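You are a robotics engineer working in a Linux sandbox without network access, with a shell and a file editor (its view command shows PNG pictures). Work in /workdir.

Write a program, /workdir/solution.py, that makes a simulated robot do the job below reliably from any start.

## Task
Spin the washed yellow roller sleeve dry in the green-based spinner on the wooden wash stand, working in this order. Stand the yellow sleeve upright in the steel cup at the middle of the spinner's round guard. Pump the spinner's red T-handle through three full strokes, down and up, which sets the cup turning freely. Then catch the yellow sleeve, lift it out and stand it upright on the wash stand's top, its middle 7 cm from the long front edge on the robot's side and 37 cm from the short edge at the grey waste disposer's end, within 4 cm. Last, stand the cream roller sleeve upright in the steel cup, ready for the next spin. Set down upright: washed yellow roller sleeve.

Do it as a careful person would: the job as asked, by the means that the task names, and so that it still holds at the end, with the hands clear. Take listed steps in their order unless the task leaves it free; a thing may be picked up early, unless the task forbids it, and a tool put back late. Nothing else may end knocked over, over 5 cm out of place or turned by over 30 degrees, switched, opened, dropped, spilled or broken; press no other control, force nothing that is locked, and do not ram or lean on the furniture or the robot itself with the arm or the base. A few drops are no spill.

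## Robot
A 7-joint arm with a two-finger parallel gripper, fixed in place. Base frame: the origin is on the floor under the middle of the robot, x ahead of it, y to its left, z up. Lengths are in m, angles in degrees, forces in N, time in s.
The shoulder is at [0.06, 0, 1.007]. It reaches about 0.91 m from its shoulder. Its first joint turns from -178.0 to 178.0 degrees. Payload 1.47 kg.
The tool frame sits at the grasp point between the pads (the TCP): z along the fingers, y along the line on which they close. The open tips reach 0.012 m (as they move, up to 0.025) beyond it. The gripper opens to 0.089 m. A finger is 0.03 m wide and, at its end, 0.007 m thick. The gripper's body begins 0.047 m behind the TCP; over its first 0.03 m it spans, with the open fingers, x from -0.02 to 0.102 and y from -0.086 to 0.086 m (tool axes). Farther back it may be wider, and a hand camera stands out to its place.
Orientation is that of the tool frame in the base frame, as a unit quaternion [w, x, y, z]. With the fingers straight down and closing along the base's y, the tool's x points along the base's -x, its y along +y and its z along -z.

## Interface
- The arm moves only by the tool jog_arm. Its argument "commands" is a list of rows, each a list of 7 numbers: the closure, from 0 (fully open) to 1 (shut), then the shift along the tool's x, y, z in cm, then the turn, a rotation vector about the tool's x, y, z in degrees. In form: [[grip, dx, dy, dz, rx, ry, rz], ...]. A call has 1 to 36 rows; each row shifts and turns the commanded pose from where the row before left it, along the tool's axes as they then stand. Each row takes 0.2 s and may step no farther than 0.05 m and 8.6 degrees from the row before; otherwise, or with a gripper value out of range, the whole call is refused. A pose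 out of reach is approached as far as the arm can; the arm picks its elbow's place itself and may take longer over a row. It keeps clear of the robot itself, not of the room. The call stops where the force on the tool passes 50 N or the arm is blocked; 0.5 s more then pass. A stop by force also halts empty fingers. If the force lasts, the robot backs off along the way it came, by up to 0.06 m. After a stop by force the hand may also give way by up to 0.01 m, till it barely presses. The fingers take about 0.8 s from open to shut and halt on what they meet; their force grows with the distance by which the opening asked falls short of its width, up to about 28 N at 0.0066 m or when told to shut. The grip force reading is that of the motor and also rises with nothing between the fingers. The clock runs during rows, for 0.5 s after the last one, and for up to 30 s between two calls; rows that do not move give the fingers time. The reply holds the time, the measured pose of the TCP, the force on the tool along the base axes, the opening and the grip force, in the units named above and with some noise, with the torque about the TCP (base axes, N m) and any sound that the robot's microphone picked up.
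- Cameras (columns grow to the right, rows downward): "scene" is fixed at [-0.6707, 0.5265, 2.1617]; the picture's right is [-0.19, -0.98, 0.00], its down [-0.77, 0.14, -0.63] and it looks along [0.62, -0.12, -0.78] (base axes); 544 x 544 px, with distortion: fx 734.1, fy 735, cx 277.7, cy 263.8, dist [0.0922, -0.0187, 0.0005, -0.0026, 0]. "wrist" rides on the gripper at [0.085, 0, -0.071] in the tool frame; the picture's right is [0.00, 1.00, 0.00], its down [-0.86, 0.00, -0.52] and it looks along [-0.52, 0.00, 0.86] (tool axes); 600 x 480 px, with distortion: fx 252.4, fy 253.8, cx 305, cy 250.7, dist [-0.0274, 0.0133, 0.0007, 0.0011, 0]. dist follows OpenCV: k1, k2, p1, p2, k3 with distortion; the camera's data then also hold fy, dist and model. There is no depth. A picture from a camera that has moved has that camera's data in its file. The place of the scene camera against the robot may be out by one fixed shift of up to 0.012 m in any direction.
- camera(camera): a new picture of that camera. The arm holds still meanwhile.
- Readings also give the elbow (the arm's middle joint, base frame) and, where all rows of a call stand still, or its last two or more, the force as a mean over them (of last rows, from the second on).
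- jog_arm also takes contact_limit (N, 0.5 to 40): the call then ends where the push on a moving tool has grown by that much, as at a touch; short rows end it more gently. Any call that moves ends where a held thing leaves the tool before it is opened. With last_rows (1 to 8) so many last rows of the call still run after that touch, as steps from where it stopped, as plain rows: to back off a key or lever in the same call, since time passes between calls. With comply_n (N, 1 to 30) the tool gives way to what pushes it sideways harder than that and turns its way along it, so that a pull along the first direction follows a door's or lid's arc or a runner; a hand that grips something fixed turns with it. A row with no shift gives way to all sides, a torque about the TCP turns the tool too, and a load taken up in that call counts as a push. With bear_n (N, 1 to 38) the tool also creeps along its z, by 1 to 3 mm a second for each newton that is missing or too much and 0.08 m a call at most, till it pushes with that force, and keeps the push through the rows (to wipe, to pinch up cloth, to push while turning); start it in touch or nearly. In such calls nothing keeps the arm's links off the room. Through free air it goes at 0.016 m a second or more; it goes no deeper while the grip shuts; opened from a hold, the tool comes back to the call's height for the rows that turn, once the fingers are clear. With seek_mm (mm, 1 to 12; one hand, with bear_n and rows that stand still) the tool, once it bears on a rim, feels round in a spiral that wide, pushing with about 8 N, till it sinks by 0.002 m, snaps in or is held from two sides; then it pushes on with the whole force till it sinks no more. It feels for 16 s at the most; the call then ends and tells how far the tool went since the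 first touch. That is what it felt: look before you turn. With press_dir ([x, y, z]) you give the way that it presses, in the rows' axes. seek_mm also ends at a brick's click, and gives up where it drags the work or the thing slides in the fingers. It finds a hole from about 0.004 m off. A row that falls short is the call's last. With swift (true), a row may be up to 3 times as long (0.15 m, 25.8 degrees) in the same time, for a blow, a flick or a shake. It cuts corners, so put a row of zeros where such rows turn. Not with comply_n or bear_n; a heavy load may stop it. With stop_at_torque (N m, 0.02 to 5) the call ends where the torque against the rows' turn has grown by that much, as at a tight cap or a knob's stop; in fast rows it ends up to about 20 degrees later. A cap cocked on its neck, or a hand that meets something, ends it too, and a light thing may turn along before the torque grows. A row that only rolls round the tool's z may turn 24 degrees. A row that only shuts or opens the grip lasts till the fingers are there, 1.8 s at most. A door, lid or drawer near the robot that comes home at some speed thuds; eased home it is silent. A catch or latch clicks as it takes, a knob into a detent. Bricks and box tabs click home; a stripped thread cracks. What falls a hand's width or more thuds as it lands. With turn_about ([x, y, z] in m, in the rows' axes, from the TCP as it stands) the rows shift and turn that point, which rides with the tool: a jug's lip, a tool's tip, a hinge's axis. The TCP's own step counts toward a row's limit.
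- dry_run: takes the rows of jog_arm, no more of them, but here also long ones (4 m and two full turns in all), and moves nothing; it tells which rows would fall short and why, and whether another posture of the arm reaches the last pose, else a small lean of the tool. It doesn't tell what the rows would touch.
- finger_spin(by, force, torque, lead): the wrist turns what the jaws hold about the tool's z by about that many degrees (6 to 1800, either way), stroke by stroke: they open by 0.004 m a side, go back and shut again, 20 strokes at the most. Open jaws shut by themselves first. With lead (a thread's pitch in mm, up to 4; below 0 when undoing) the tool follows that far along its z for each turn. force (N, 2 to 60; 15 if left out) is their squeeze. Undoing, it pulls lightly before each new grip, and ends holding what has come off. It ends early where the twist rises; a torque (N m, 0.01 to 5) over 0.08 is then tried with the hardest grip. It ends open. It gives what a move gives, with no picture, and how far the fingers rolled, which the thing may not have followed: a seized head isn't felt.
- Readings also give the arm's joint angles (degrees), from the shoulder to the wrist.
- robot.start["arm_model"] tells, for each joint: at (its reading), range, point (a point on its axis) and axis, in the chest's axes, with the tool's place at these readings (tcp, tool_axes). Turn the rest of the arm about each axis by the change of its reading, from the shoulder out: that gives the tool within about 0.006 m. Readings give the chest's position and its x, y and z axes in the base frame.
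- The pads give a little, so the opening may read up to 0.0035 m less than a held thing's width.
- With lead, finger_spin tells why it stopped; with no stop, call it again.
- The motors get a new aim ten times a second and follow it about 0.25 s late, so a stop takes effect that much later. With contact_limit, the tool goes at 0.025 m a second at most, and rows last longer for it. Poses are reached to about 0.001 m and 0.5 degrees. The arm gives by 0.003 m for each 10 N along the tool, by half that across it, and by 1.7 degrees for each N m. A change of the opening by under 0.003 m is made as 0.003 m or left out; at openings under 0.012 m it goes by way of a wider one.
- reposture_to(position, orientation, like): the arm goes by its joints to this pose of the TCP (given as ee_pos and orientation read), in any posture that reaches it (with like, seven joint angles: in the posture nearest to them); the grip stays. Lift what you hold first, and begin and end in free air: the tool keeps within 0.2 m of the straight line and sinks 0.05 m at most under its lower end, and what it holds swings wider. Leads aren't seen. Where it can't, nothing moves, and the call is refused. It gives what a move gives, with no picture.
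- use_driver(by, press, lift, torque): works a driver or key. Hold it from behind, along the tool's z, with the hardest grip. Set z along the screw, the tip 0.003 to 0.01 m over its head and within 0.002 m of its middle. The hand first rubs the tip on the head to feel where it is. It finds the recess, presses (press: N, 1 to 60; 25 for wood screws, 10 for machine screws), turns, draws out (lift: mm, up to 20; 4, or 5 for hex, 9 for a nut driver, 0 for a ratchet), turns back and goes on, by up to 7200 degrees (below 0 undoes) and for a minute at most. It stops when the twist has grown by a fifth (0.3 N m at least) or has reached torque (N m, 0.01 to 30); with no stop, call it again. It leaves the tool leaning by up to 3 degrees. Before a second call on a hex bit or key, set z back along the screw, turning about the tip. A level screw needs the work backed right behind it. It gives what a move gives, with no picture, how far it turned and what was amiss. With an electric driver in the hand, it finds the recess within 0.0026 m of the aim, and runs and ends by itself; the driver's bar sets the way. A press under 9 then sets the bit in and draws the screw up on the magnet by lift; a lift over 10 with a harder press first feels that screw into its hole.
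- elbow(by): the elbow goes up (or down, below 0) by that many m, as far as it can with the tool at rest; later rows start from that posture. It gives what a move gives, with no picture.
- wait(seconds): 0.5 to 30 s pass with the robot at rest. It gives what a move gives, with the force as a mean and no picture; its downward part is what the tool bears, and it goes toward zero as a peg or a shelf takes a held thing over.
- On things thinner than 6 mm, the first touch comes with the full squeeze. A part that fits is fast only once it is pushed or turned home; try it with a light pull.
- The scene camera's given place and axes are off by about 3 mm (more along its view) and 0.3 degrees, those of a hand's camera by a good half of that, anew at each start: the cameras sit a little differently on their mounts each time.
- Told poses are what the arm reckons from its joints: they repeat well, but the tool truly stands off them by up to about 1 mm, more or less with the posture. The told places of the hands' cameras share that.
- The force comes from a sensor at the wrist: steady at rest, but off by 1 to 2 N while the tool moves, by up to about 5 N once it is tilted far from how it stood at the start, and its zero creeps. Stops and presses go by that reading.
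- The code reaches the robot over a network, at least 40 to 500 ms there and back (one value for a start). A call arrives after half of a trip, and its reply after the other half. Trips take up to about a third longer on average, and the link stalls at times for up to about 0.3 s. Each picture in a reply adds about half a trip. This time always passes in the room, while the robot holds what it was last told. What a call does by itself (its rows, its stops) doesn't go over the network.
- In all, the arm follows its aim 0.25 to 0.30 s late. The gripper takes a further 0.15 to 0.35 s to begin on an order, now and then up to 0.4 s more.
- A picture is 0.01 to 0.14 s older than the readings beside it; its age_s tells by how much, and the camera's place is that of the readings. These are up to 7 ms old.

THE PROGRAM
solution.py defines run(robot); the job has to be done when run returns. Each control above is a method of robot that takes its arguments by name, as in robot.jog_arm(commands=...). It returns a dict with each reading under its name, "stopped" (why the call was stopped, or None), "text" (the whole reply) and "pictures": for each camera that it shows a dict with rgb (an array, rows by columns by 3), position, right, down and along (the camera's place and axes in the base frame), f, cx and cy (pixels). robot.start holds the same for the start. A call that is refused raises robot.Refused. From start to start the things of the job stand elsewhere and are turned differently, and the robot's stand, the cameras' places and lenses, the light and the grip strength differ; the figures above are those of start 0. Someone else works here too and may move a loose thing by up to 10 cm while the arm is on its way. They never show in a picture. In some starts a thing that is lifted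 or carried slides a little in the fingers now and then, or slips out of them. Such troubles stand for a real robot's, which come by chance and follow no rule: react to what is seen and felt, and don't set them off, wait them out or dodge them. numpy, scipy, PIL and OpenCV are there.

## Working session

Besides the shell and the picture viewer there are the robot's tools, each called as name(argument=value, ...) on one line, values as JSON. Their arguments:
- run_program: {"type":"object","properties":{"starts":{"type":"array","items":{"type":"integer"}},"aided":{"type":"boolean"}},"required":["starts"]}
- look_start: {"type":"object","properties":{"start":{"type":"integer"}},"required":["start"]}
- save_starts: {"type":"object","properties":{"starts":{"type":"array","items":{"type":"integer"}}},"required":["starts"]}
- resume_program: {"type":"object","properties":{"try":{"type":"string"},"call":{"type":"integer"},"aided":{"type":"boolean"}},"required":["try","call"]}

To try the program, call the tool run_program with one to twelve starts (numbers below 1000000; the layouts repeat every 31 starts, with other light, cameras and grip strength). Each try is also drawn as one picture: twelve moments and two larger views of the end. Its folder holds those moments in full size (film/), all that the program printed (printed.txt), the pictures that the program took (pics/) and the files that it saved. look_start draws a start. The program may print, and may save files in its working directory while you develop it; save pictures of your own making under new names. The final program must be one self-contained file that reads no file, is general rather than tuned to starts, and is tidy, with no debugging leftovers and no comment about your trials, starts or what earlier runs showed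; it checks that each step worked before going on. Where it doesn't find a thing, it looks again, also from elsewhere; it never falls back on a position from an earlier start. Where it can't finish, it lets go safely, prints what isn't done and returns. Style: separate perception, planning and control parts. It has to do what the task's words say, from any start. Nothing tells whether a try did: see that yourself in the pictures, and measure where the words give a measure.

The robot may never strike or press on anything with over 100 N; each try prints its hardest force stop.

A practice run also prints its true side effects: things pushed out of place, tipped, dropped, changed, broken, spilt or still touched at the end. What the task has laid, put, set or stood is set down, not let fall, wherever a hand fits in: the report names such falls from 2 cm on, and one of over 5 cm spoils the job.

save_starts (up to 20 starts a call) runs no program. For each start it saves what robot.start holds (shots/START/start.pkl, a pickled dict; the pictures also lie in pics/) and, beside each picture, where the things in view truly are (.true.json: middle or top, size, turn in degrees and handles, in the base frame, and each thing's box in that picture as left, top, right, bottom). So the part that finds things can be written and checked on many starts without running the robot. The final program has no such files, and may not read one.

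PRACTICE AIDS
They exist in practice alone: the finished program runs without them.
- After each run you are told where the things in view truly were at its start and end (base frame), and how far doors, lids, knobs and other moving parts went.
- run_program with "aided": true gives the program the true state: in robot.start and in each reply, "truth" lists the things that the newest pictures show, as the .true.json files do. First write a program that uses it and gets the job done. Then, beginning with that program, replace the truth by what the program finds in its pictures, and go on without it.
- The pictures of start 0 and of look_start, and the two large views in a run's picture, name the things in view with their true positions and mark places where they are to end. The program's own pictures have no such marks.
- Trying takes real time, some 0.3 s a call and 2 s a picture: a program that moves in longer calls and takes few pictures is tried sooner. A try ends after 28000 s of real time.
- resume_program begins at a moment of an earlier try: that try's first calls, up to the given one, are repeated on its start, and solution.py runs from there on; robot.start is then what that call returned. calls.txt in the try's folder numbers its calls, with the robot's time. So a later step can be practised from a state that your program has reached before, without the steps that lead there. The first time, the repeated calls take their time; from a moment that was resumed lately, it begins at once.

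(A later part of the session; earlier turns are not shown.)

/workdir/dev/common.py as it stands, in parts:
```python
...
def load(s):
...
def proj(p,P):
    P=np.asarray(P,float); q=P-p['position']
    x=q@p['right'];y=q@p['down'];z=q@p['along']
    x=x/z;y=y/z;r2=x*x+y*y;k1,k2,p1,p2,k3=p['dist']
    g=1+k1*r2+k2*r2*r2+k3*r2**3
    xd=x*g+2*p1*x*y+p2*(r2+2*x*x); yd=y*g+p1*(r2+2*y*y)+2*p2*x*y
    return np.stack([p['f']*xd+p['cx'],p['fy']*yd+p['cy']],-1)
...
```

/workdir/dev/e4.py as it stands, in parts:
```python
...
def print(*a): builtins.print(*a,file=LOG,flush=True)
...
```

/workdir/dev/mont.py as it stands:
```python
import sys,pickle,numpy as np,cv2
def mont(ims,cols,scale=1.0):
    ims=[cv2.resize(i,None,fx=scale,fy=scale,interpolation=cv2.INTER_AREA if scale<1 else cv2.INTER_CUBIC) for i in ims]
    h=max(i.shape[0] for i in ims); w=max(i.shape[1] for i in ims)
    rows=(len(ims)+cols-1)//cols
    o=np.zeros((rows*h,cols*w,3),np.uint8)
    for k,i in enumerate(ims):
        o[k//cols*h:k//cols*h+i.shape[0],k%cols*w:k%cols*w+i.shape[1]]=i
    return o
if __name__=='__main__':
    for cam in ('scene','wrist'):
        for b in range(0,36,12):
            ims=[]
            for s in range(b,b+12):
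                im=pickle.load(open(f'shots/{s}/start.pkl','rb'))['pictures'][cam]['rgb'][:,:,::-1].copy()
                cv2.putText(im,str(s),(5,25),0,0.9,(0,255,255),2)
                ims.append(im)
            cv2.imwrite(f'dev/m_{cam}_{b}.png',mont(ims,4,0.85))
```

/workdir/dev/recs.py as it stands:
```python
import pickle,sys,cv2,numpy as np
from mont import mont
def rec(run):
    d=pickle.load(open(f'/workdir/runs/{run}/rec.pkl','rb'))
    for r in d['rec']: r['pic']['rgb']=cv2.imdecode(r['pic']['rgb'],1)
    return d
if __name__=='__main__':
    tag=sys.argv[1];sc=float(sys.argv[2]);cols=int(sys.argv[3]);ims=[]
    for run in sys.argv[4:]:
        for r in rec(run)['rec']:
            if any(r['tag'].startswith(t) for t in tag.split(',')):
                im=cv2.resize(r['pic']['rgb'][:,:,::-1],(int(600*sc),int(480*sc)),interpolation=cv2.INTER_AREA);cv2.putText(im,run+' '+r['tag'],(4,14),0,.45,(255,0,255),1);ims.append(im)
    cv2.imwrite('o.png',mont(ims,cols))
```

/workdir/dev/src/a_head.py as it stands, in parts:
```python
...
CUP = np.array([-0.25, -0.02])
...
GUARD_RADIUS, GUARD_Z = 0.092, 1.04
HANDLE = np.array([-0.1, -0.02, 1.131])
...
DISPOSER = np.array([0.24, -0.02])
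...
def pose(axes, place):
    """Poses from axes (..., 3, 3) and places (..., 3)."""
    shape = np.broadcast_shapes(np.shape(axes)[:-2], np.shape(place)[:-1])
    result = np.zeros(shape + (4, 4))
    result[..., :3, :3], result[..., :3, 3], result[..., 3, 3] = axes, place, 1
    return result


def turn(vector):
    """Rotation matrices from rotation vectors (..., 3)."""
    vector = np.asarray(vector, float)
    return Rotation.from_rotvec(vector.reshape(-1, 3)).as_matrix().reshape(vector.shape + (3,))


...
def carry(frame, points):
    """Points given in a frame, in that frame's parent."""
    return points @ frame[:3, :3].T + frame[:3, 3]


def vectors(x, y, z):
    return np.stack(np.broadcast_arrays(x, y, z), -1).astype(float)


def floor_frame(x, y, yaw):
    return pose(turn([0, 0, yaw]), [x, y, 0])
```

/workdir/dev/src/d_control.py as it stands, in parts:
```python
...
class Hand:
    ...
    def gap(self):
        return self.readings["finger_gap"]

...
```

View /workdir/dev/o.png

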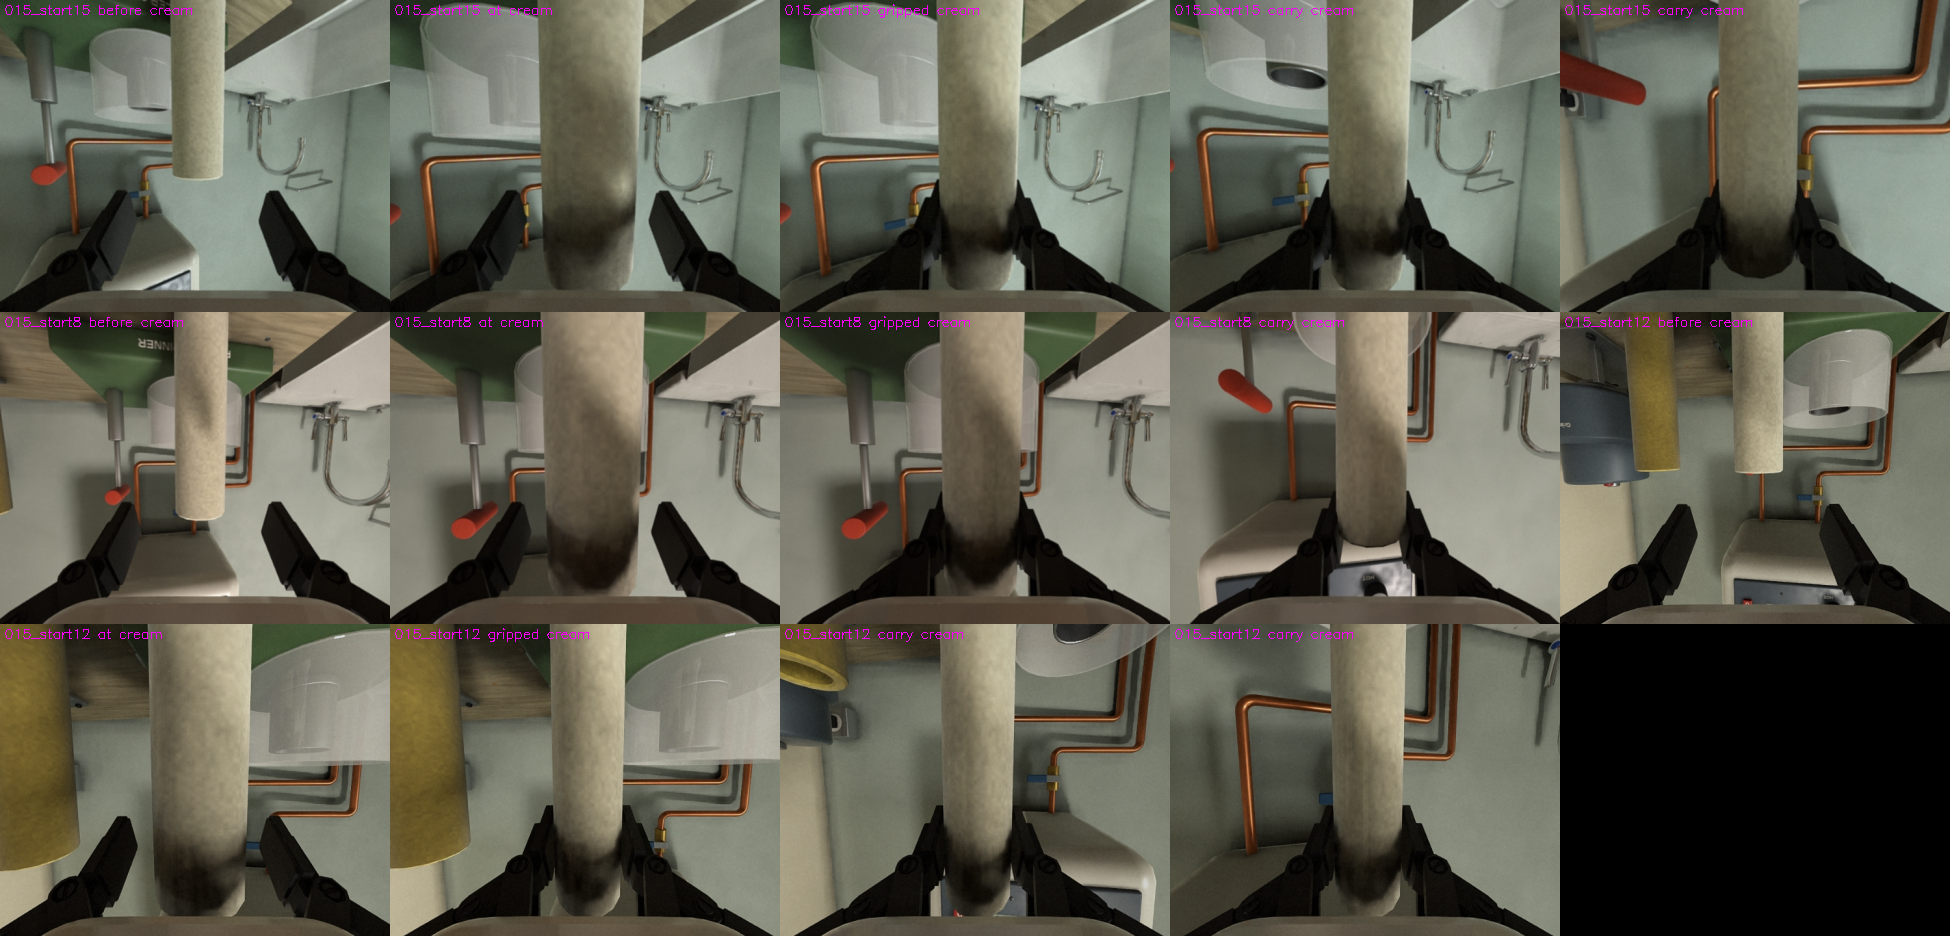

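```bash
cd /workdir/dev && cat > z5.py <<'EOF'
from recs import *
ims=[]
for run in ('015_start15','015_start8','015_start16','015_start11'):
    R=rec(run)['rec']
    for tag in ('gripped yellow','carry yellow','gripped cream','carry cream'):
        r=[r for r in R if r['tag']==tag][0 if tag[0]=='g' else (1 if 'yellow' in tag else -1)]
        g=np.log(r['pic']['rgb'].astype(np.float32).mean(2)+5)[:,235:375]
        hp=cv2.GaussianBlur(g,(0,0),1.2)-cv2.GaussianBlur(g,(0,0),6)
        ims.append(cv2.cvtColor(np.clip(128+hp*2500,0,255).astype(np.uint8),cv2.COLOR_GRAY2BGR))
cv2.imwrite('o.png',cv2.resize(mont(ims,8),None,fx=1.5,fy=1.3))
EOF
python z5.py
```

```text
(no output)
```

View /workdir/dev/o.png

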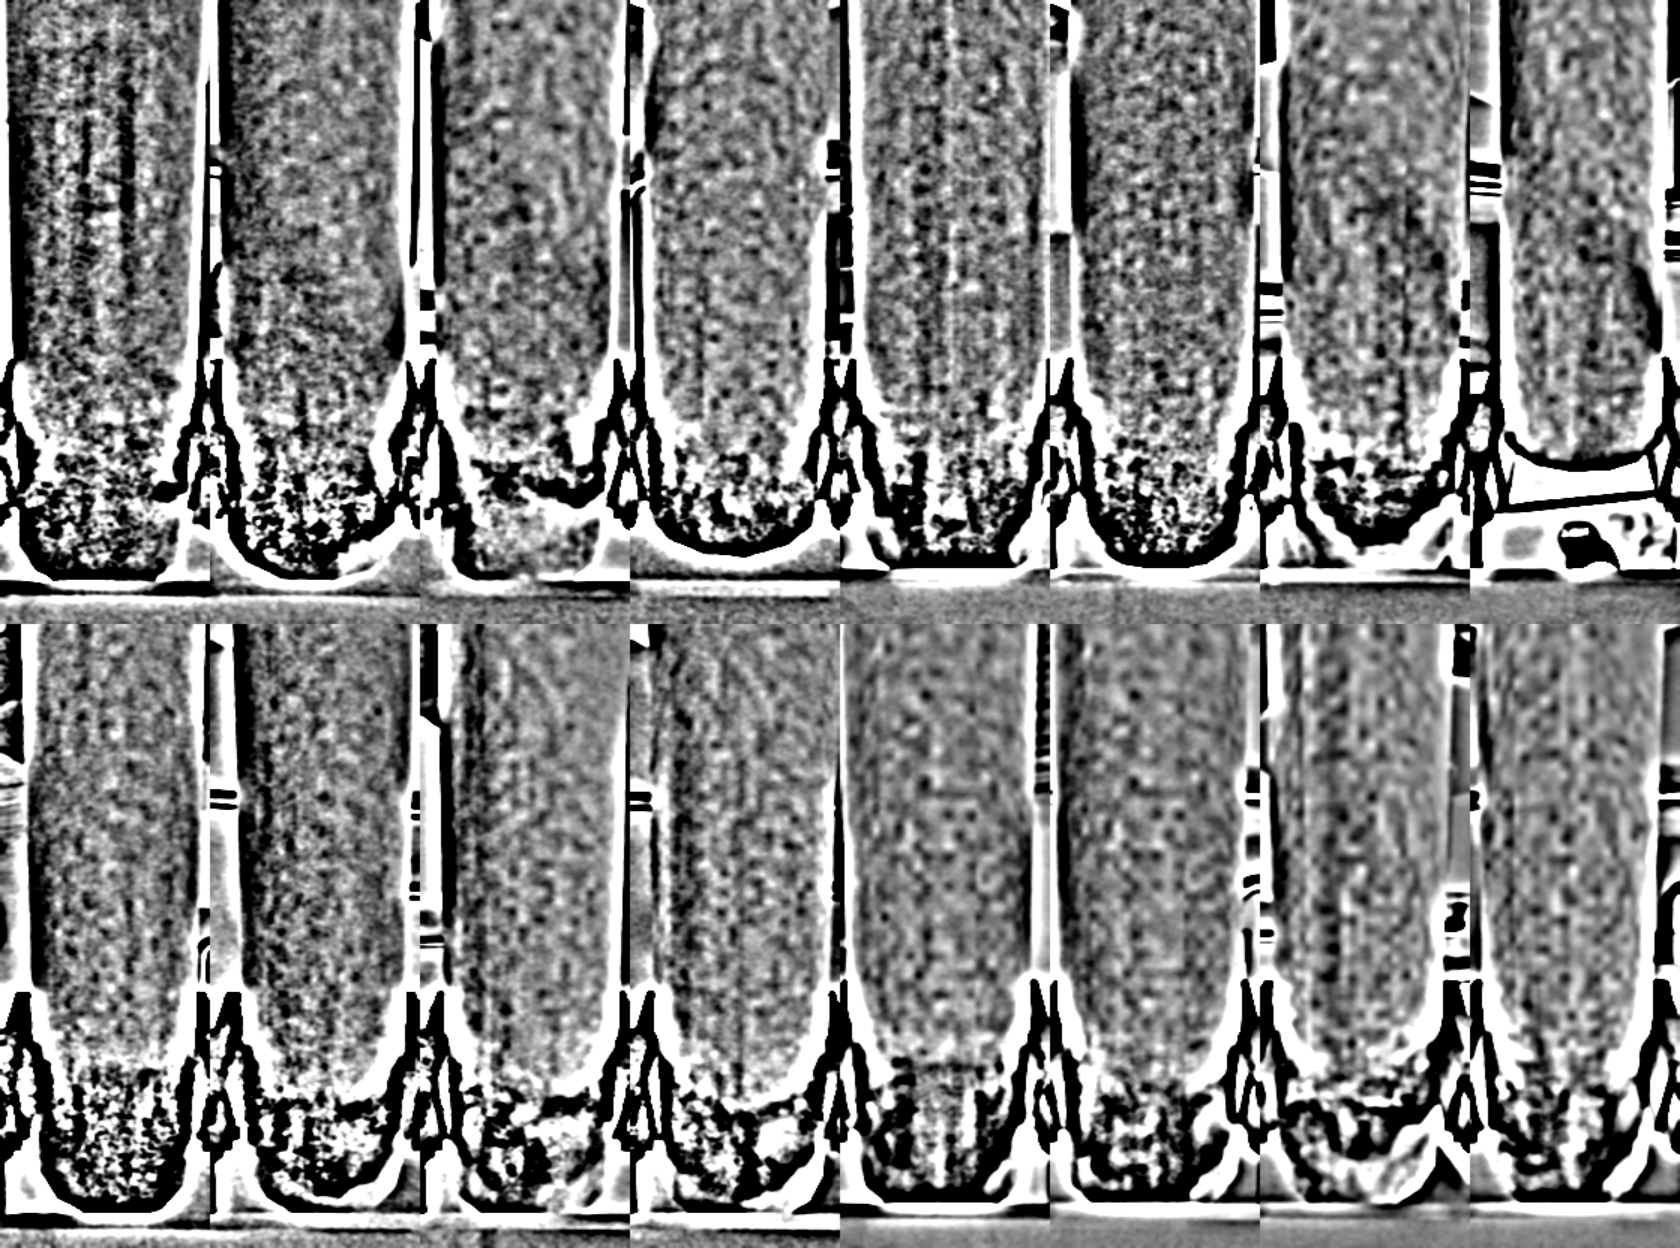

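```bash
cd /workdir/dev
python - <<'EOF'
from common import *
from mont import mont
ims=[]
for s in range(0,40,2):
    d,th,R,c=load(s);im=cv2.resize(d['pictures']['scene']['rgb'][:,:,::-1],(400,400),interpolation=cv2.INTER_AREA);cv2.putText(im,str(s),(4,16),0,.6,(255,0,255),2);ims.append(im)
cv2.imwrite('o.png',mont(ims,5))
EOF
```

```text
(no output)
```

View /workdir/dev/o.png

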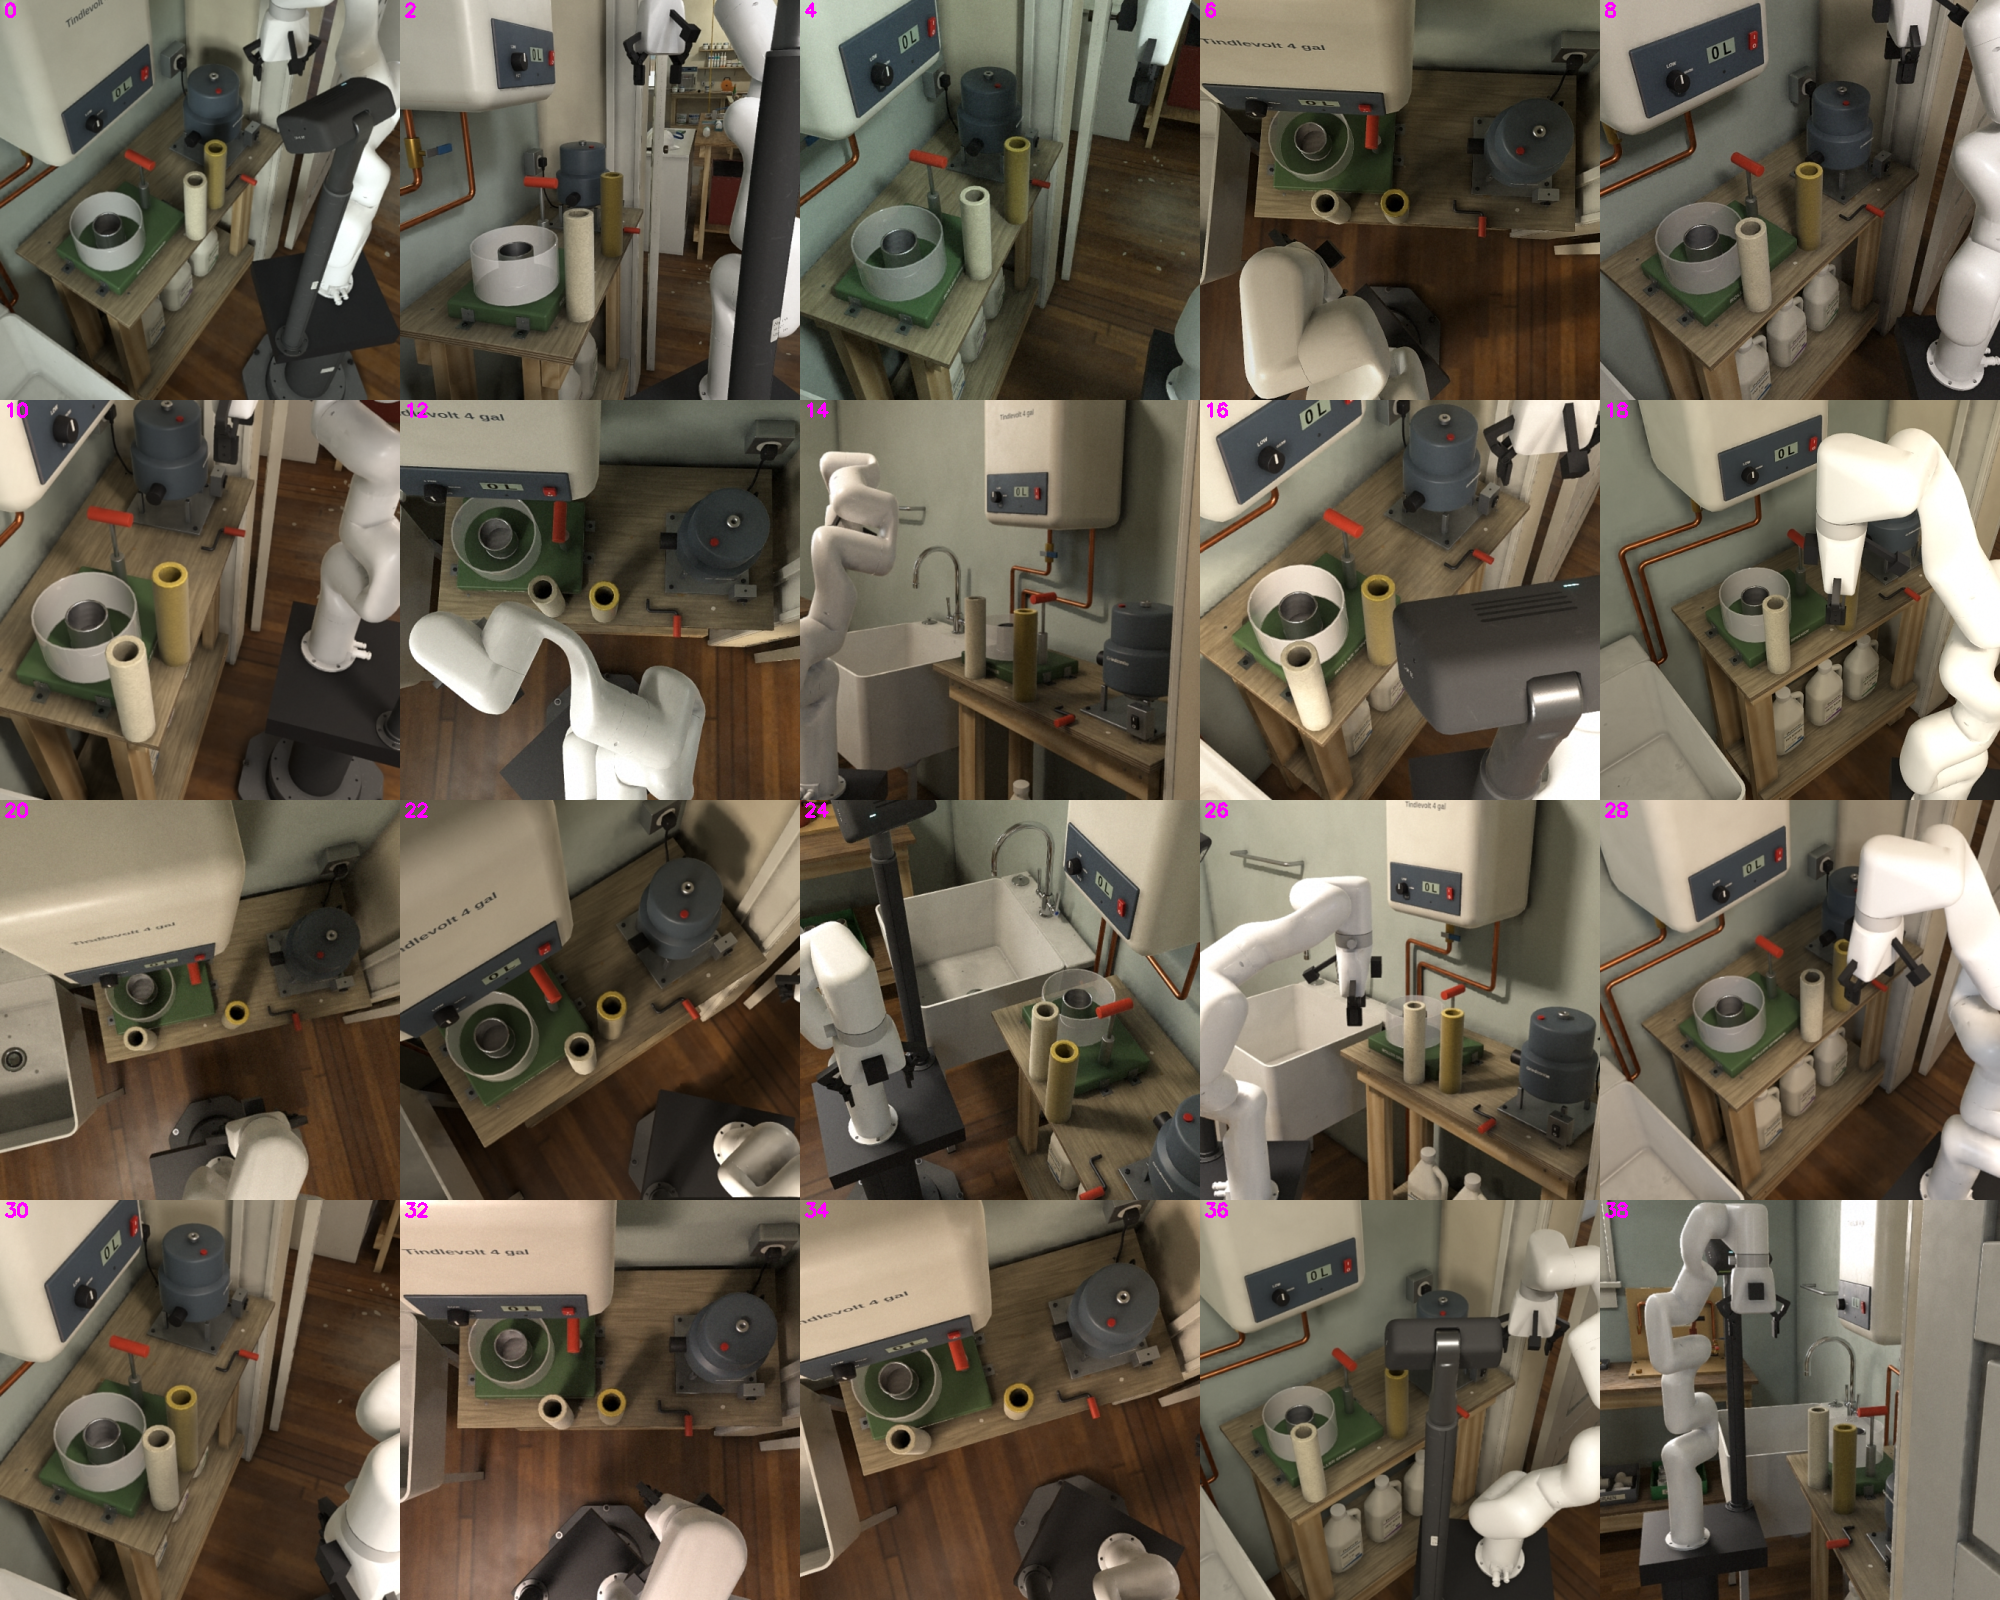

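```bash
cd /workdir/dev && cat > col.py <<'EOF'
from common import *
import glob,recs
np.set_printoptions(precision=2,suppress=True,linewidth=200)
def pts(th,R,c,p):
    g=lambda xs,ys,zs:np.array([(x,y,z) for x in xs for y in ys for z in zs])
    L=np.linspace
    P={'green':g(L(-.14,-.075,5),L(-.115,.07,8),[.94]),'red':g([-.1],L(-.055,.015,8),[1.133]),'disp':g(L(.21,.27,3),L(-.05,.01,3),L(1.05,1.14,4)),
       'wood':g(L(-.04,.1,6),L(-.1,.17,6),[.9]),'panel':g(L(-.32,-.08,9),[-.056],[1.37,1.38])}
    P={k:v@R.T+c for k,v in P.items()}
    for k,n in(('yellow','washed roller sleeve'),('cream','roller sleeve')):
        if n in th: P[k]=np.array(th[n]['centre'])+g([0],[0],L(-.1,.04,12))
    return P
def stats(p,th,R,c):
    im=cv2.GaussianBlur(p['rgb'].astype(np.float32),(0,0),1.2)+4;o={}
    for k,P in pts(th,R,c,p).items():
        z=(P-p['position'])@p['along'];uv=proj(p,P).round().astype(int);ok=(z>.05)&(uv>=0).all(1)&(uv[:,0]<im.shape[1])&(uv[:,1]<im.shape[0])&(np.linalg.norm(P-p['position'],axis=1)<2*z)
        if ok.sum()<5: continue
        v=np.log(im[uv[ok,1],uv[ok,0]]);o[k]=np.median(np.stack([v[:,0]-v[:,1],v[:,1]-v[:,2],v[:,1]],1),0)
    return o
S={};W={}
for s in range(40):
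    d,th,R,c=load(s)
    for k,v in stats(d['pictures']['scene'],th,R,c).items(): S.setdefault(k,[]).append(v)
for run in sorted(glob.glob('/workdir/runs/01[345]*')):
    D=recs.rec(run.split('/')[-1])
    for r in D['rec']:
        if r['cam']=='wrist' and r['tag'].split()[0] in('over','cup','over2','before','after'):
            for k,v in stats(r['pic'],r['truth'],D['stand'][:3,:3],D['stand'][:3,3]).items(): W.setdefault(k,[]).append(v)
im=np.full((900,1800,3),255,np.uint8);cols=dict(green=(0,160,0),red=(0,0,255),disp=(255,0,0),wood=(40,80,130),panel=(255,150,0),yellow=(0,190,220),cream=(200,0,200))
for j,T in enumerate((S,W)):
    for a in np.arange(-.5,1.6,.25): cv2.line(im,(int(j*900+250+a*400),0),(int(j*900+250+a*400),900),(230,230,230) if a else (0,0,0));cv2.line(im,(j*900,int(650-a*400)),(j*900+900,int(650-a*400)),(230,230,230) if a else (0,0,0))
    for k,v in T.items():
        v=np.array(v);print(j,k,len(v),np.percentile(v,[5,50,95],axis=0).T.tolist().__repr__()[:0],*np.percentile(v,[5,50,95],axis=0).T)
        for a,b,_ in v: cv2.circle(im,(int(j*900+250+a*400),int(650-b*400)),3,cols[k],-1)
cv2.imwrite('o.png',im)
EOF
python col.py
```

```text
0 green 40  [-0.21 -0.09  0.07] [0.09 0.43 0.51] [3.8 4.3 4.9]
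0 red 40  [0.56 1.06 1.12] [0.27 0.41 0.47] [3.56 3.88 4.21]
0 disp 40  [-0.14 -0.03  0.04] [-0.05  0.02  0.11] [3.79 4.13 4.91]
0 wood 40  [0.05 0.13 0.19] [0.11 0.31 0.38] [3.93 4.3  4.85]
0 panel 40  [-0.06  0.02  0.09] [-0.02  0.08  0.2 ] [3.87 4.54 5.02]
0 yellow 40  [0.06 0.16 0.22] [0.07 0.55 0.76] [1.64 4.42 4.92]
0 cream 40  [0.02 0.09 0.14] [0.15 0.22 0.28] [4.35 5.01 5.31]
1 green 173  [-0.24 -0.14  0.08] [0.11 0.39 0.49] [3.91 4.26 4.88]
1 red 179  [0.55 1.06 1.15] [0.28 0.41 0.48] [3.57 3.92 4.42]
1 disp 96  [-0.12 -0.04  0.08] [-0.07 -0.01  0.16] [3.99 4.3  4.79]
1 wood 170  [0.03 0.13 0.2 ] [0.2  0.31 0.49] [4.09 4.4  4.82]
1 panel 60  [-0.1   0.05  0.18] [-0.07  0.07  0.26] [4.   4.41 4.86]
1 yellow 156  [0.09 0.19 0.24] [0.36 0.69 0.8 ] [3.82 4.41 4.92]
1 cream 96  [0.01 0.09 0.14] [0.13 0.22 0.28] [4.24 4.9  5.41]/workdir/dev/col.py:16: RuntimeWarning: invalid value encountered in cast
  z=(P-p['position'])@p['along'];uv=proj(p,P).round().astype(int);ok=(z>.05)&(uv>=0).all(1)&(uv[:,0]<im.shape[1])&(uv[:,1]<im.shape[0])&(np.linalg.norm(P-p['position'],axis=1)<2*z)
```

View /workdir/dev/o.png

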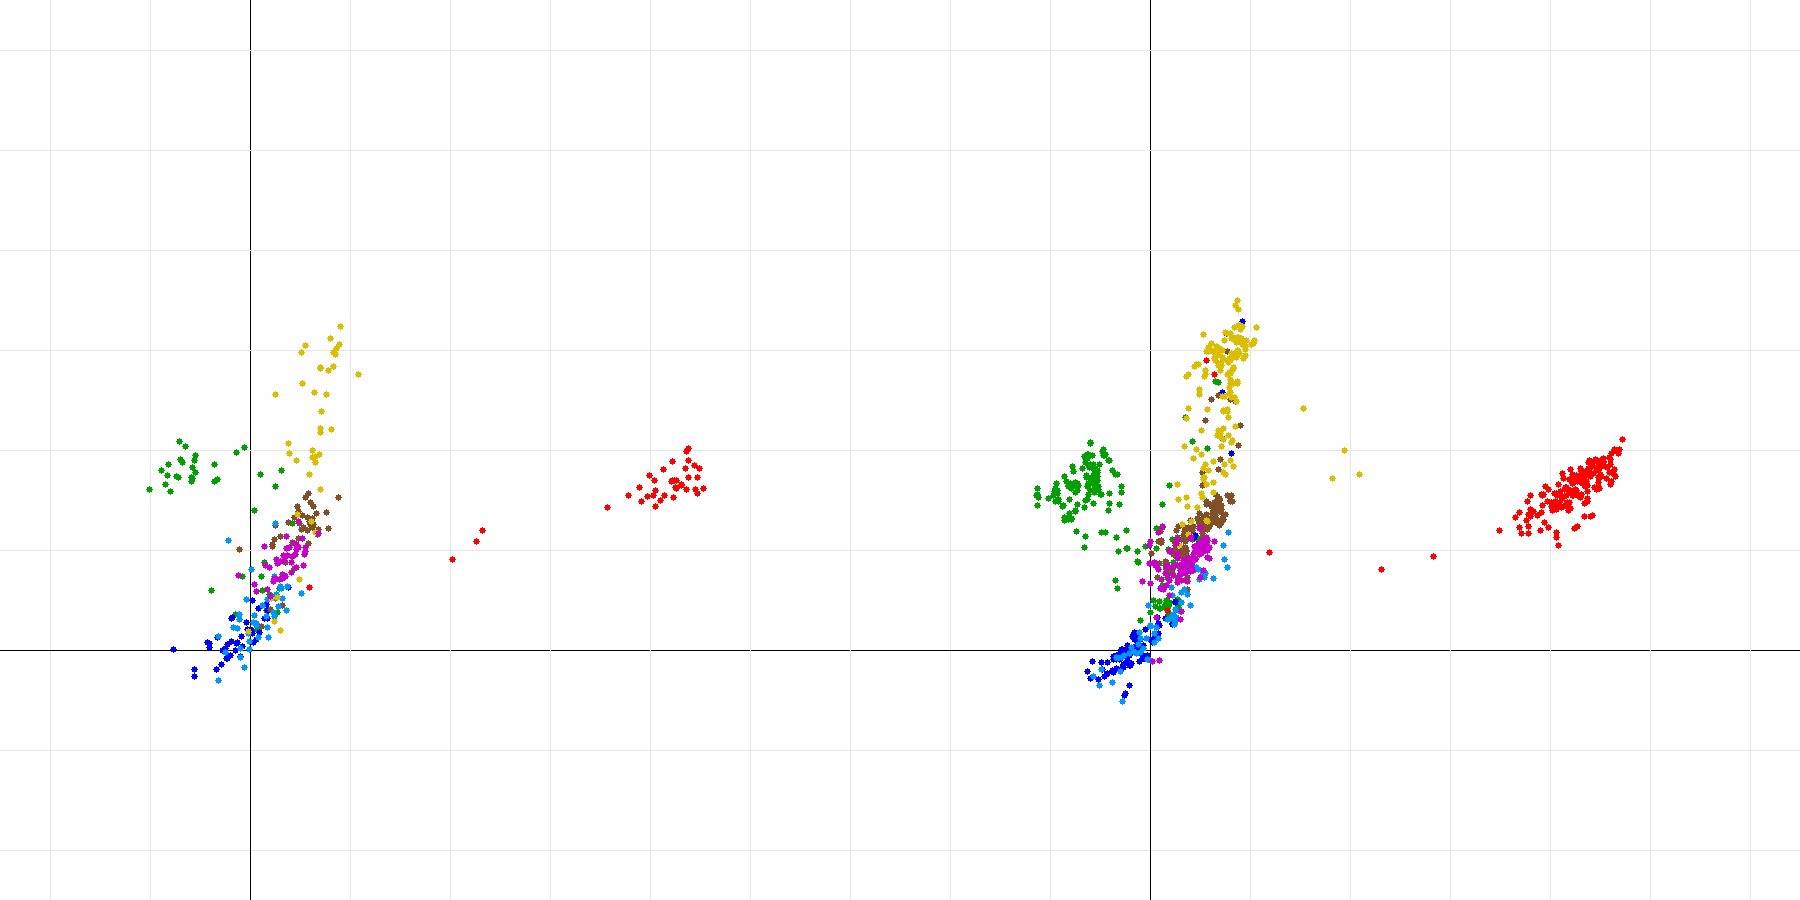

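```bash
cd /workdir/dev && cat > src/b1_picture.py <<'EOF'
# ======================================================================================
# Perception
# ======================================================================================

def ramp(values, low, high):
    return np.clip((values - low) / (high - low), 0, 1)


def sample(image, pixels):
    """Bilinear samples of an image at pixels (..., 2)."""
    flat = np.asarray(pixels, np.float32).reshape(-1, 2)
    padded = np.resize(flat, (-(-len(flat) // 256), 256, 2))
    values = cv2.remap(image, padded, None, cv2.INTER_LINEAR, borderMode=cv2.BORDER_REPLICATE)
    return values.reshape((-1,) + image.shape[2:])[:len(flat)].reshape(pixels.shape[:-1] + image.shape[2:])


class Picture:
    """A picture with its camera's pose (in the base frame) and its colours."""

    def __init__(self, shot):
        self.camera = pose(np.array([shot["right"], shot["down"], shot["along"]]).T, shot["position"])
        self.focal, self.centre = np.array([shot["f"], shot["fy"]]), np.array([shot["cx"], shot["cy"]])
        self.lens = shot["dist"]
        self.rgb = shot["rgb"].astype(np.float32)
        self.size = np.array(self.rgb.shape[1::-1])
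        self.logs = np.log(cv2.GaussianBlur(self.rgb, (0, 0), 1.0) + 4)
        warm, sallow = self.logs[..., 0] - self.logs[..., 1], self.logs[..., 1] - self.logs[..., 2]
        lit = ramp(self.logs.max(2), 3.0, 3.5)
        self.colours = {
            "red": lit * ramp(warm, 0.62, 0.85),
            "green": lit * ramp(sallow / 2 - warm, 0.17, 0.28) * ramp(warm, 0.08, 0),
            "blue": lit * ramp(warm + sallow, 0.12, -0.02) * ramp(self.logs[..., 1], 5.2, 4.8),
            "yellow": lit * ramp(sallow - warm, 0.25, 0.42) * ramp(warm, -0.02, 0.06)}

    def project(self, points, frame=np.eye(4)):
        """The pixels of points that are given in a frame, and which of them are in the picture."""
        x, y, z = np.moveaxis(carry(np.linalg.inv(self.camera) @ frame, points), -1, 0)
        ahead = np.hypot(x, y) < 1.8 * z
        x, y = np.where(ahead, x, 0) / np.maximum(z, 1e-3), np.where(ahead, y, 0) / np.maximum(z, 1e-3)
        k1, k2, p1, p2, k3 = self.lens
        square = x * x + y * y
        gain = 1 + square * (k1 + square * (k2 + square * k3)) + 2 * (p1 * y + p2 * x)
        pixels = np.stack([x * gain + p2 * square, y * gain + p1 * square], -1) * self.focal + self.centre
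        return pixels, ahead & ((pixels > 2) & (pixels < self.size - 3)).all(-1)


def grid(xs, ys):
    return np.stack(np.meshgrid(xs, ys), -1).reshape(-1, 2)


# Coloured patches that are fixed to the stand: colour, height, weight and points.
LANDMARKS = [
    ("green", 0.93, 1.5, np.array([p for p in grid(np.linspace(-0.335, -0.075, 11), np.linspace(-0.115, 0.075, 8))
                                   if np.linalg.norm(p - CUP) > GUARD_RADIUS])),
    ("red", HANDLE[2], 1.0, grid([HANDLE[0]], HANDLE[1] + np.linspace(-0.04, 0.04, 7))),
    ("red", 1.415, 0.3, np.array([[-0.09, -0.06]])),                        # the heater's switch
    ("red", 1.163, 0.3, np.array([[0.205, -0.06]])),                        # the disposer's button
    ("blue", 1.1, 0.7, DISPOSER + grid(np.linspace(-0.06, 0.06, 4), np.linspace(-0.06, 0.06, 4))),
    ("blue", 1.385, 0.5, grid(np.linspace(-0.325, -0.075, 10), [-0.056]))]   # the heater's panel


def find_stand(pictures, random):
    """The stand's rough frame from the colours in the pictures, and how well they fit (0 to 1)."""
    cell, reach = 0.005, 1.25
    line = np.arange(-reach, reach, cell)
    plans = []
    for colour, height, _, _ in LANDMARKS:
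        total = count = 0
        for picture in pictures:
            pixels, inside = picture.project(vectors(line[None], line[:, None], height))
            total, count = total + sample(picture.colours[colour], pixels) * inside, count + inside
        plans.append((total / np.maximum(count, 1) ** 0.5).astype(np.float32))

    # A guess is the handle's place and the stand's turn; the robot stands before the front edge.
    robot, yaw = grid(np.arange(-0.5, 0.5, 0.025), np.arange(-0.85, -0.3, 0.025)), np.arange(0, 2 * np.pi, 0.09)
    handles = np.einsum("aij,nj->ani", turn(vectors(0, 0, yaw))[:, :2, :2], HANDLE[:2] - robot)
    guesses = np.column_stack([handles.reshape(-1, 2), np.repeat(yaw, len(robot))])
    for blur in (0.02, 0.014, 0.01, 0.007, 0.005, 0.005):
        cos, sin = np.cos(guesses[:, 2:]), np.sin(guesses[:, 2:])
        scores = 0
        for plan, (_, _, weight, points) in zip(plans, LANDMARKS):
            x, y = (points - HANDLE[:2]).T
            places = np.stack([cos * x - sin * y, sin * x + cos * y], -1) + guesses[:, None, :2]
            blurred = cv2.GaussianBlur(plan, (0, 0), blur / cell)
            scores = scores + weight * np.sqrt(sample(blurred, (places + reach) / cell).mean(1))
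        best = guesses[np.argsort(-scores)[:300]]
        guesses = np.vstack([best, np.repeat(best, 20, 0) + random.normal(0, [blur, blur, 3 * blur], (6000, 3))])
    frame = floor_frame(*best[0]) @ floor_frame(*-HANDLE[:2], 0)
    return frame, scores.max() / sum(weight for _, _, weight, _ in LANDMARKS)


EOF
cat > tcoarse.py <<'EOF'
import sys,time
exec(open('src/a_head.py').read()+open('src/b1_picture.py').read())
from common import load
np.set_printoptions(precision=3,suppress=True,linewidth=170)
out=[]
for s in map(int,sys.argv[1:]):
    d,th,R,c=load(s);stand=pose(R,c);t=time.time()
    F,q=find_stand([Picture(p) for p in d['pictures'].values()],np.random.default_rng(0))
    E=np.linalg.inv(stand)@F;e=carry(E,np.array([-.17,-.05,0]))-[-.17,-.05,0]
    out.append('%d:q%.2f e%.0f a%.1f'%(s,q,np.linalg.norm(e)*1000,np.degrees(np.arctan2(E[1,0],E[0,0]))))
print('  '.join(out),time.time()-t)
EOF
export OMP_NUM_THREADS=1 OPENBLAS_NUM_THREADS=1; python tcoarse.py $(seq 0 39); python - <<'EOF'
from common import *
print([np.round(load(s)[0]['ee_pos'],2).tolist() for s in range(0,40,3)])
EOF
```

```text
0:q0.99 e6 a-0.3  1:q0.85 e2 a-0.5  2:q0.92 e5 a-0.4  3:q0.72 e6 a-4.7  4:q0.90 e7 a1.1  5:q0.76 e4 a-0.9  6:q0.87 e7 a-0.8  7:q0.78 e11 a-0.9  8:q0.93 e5 a0.8  9:q0.94 e4 a-0.5  10:q0.86 e5 a-0.1  11:q0.78 e20 a-1.0  12:q0.89 e4 a-0.6  13:q0.82 e12 a0.3  14:q0.71 e71 a0.9  15:q0.91 e17 a0.6  16:q0.91 e5 a0.5  17:q0.84 e13 a-2.0  18:q0.76 e15 a-9.3  19:q0.94 e9 a0.2  20:q0.77 e11 a-1.0  21:q0.77 e11 a0.1  22:q0.82 e9 a-1.1  23:q0.90 e2 a0.7  24:q0.78 e22 a-1.0  25:q0.68 e10 a-0.1  26:q0.79 e9 a1.5  27:q0.93 e3 a-0.4  28:q0.94 e6 a-0.7  29:q0.83 e8 a0.7  30:q0.80 e8 a0.2  31:q0.93 e5 a0.2  32:q0.90 e2 a-0.3  33:q0.83 e7 a-0.2  34:q0.69 e3 a-0.8  35:q0.72 e7 a-0.1  36:q0.82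 e4 a0.5  37:q0.91 e10 a-0.5  38:q0.76 e5 a-0.1  39:q0.86 e15 a-1.7 0.35535478591918945
[[0.27, 0.17, 1.37], [0.32, 0.05, 1.23], [0.18, 0.27, 1.37], [0.31, 0.09, 1.37], [0.33, -0.02, 1.23], [0.31, -0.08, 1.37], [0.32, -0.05, 1.37], [0.32, 0.04, 1.23], [0.32, 0.03, 1.23], [0.27, 0.17, 1.37], [0.32, 0.04, 1.23], [0.33, -0.03, 1.23], [0.33, -0.01, 1.23], [0.23, -0.22, 1.37]]
```

save_starts(starts=[40,41,42,43,44,45,46,47,48,49,50,51,52,53,54,55,56,57,58,59])

```text
shots/40: start.pkl, pics/000_scene.true.json, pics/000_wrist.true.json
shots/41: start.pkl, pics/000_scene.true.json, pics/000_wrist.true.json
shots/42: start.pkl, pics/000_scene.true.json, pics/000_wrist.true.json
shots/43: start.pkl, pics/000_scene.true.json, pics/000_wrist.true.json
shots/44: start.pkl, pics/000_scene.true.json, pics/000_wrist.true.json
shots/45: start.pkl, pics/000_scene.true.json, pics/000_wrist.true.json
shots/46: start.pkl, pics/000_scene.true.json, pics/000_wrist.true.json
shots/47: start.pkl, pics/000_scene.true.json, pics/000_wrist.true.json
shots/48: start.pkl, pics/000_scene.true.json, pics/000_wrist.true.json
shots/49: start.pkl, pics/000_scene.true.json, pics/000_wrist.true.json
shots/50: start.pkl, pics/000_scene.true.json, pics/000_wrist.true.json
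shots/51: start.pkl, pics/000_scene.true.json, pics/000_wrist.true.json
shots/52: start.pkl, pics/000_scene.true.json, pics/000_wrist.true.json
shots/53: start.pkl, pics/000_scene.true.json, pics/000_wrist.true.json
shots/54: start.pkl, pics/000_scene.true.json, pics/000_wrist.true.json
shots/55: start.pkl, pics/000_scene.true.json, pics/000_wrist.true.json
shots/56: start.pkl, pics/000_scene.true.json, pics/000_wrist.true.json
shots/57: start.pkl, pics/000_scene.true.json, pics/000_wrist.true.json
shots/58: start.pkl, pics/000_scene.true.json, pics/000_wrist.true.json
shots/59: start.pkl, pics/000_scene.true.json, pics/000_wrist.true.json
```

save_starts(starts=[60,61,62,63,64,65,66,67,68,69,70,71,72,73,74,75,76,77,78,79])

```text
shots/60: start.pkl, pics/000_scene.true.json, pics/000_wrist.true.json
shots/61: start.pkl, pics/000_scene.true.json, pics/000_wrist.true.json
shots/62: start.pkl, pics/000_scene.true.json, pics/000_wrist.true.json
shots/63: start.pkl, pics/000_scene.true.json, pics/000_wrist.true.json
shots/64: start.pkl, pics/000_scene.true.json, pics/000_wrist.true.json
shots/65: start.pkl, pics/000_scene.true.json, pics/000_wrist.true.json
shots/66: start.pkl, pics/000_scene.true.json, pics/000_wrist.true.json
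shots/67: start.pkl, pics/000_scene.true.json, pics/000_wrist.true.json
shots/68: start.pkl, pics/000_scene.true.json, pics/000_wrist.true.json
shots/69: start.pkl, pics/000_scene.true.json, pics/000_wrist.true.json
shots/70: start.pkl, pics/000_scene.true.json, pics/000_wrist.true.json
shots/71: start.pkl, pics/000_scene.true.json, pics/000_wrist.true.json
shots/72: start.pkl, pics/000_scene.true.json, pics/000_wrist.true.json
shots/73: start.pkl, pics/000_scene.true.json, pics/000_wrist.true.json
shots/74: start.pkl, pics/000_scene.true.json, pics/000_wrist.true.json
shots/75: start.pkl, pics/000_scene.true.json, pics/000_wrist.true.json
shots/76: start.pkl, pics/000_scene.true.json, pics/000_wrist.true.json
shots/77: start.pkl, pics/000_scene.true.json, pics/000_wrist.true.json
shots/78: start.pkl, pics/000_scene.true.json, pics/000_wrist.true.json
shots/79: start.pkl, pics/000_scene.true.json, pics/000_wrist.true.json
```

save_starts(starts=[80,81,82,83,84,85,86,87,88,89,90,91,92,93,94,95,96,97,98,99])

```text
shots/80: start.pkl, pics/000_scene.true.json, pics/000_wrist.true.json
shots/81: start.pkl, pics/000_scene.true.json, pics/000_wrist.true.json
shots/82: start.pkl, pics/000_scene.true.json, pics/000_wrist.true.json
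shots/83: start.pkl, pics/000_scene.true.json, pics/000_wrist.true.json
shots/84: start.pkl, pics/000_scene.true.json, pics/000_wrist.true.json
shots/85: start.pkl, pics/000_scene.true.json, pics/000_wrist.true.json
shots/86: start.pkl, pics/000_scene.true.json, pics/000_wrist.true.json
shots/87: start.pkl, pics/000_scene.true.json, pics/000_wrist.true.json
shots/88: start.pkl, pics/000_scene.true.json, pics/000_wrist.true.json
shots/89: start.pkl, pics/000_scene.true.json, pics/000_wrist.true.json
shots/90: start.pkl, pics/000_scene.true.json, pics/000_wrist.true.json
shots/91: start.pkl, pics/000_scene.true.json, pics/000_wrist.true.json
shots/92: start.pkl, pics/000_scene.true.json, pics/000_wrist.true.json
shots/93: start.pkl, pics/000_scene.true.json, pics/000_wrist.true.json
shots/94: start.pkl, pics/000_scene.true.json, pics/000_wrist.true.json
shots/95: start.pkl, pics/000_scene.true.json, pics/000_wrist.true.json
shots/96: start.pkl, pics/000_scene.true.json, pics/000_wrist.true.json
shots/97: start.pkl, pics/000_scene.true.json, pics/000_wrist.true.json
shots/98: start.pkl, pics/000_scene.true.json, pics/000_wrist.true.json
shots/99: start.pkl, pics/000_scene.true.json, pics/000_wrist.true.json
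```

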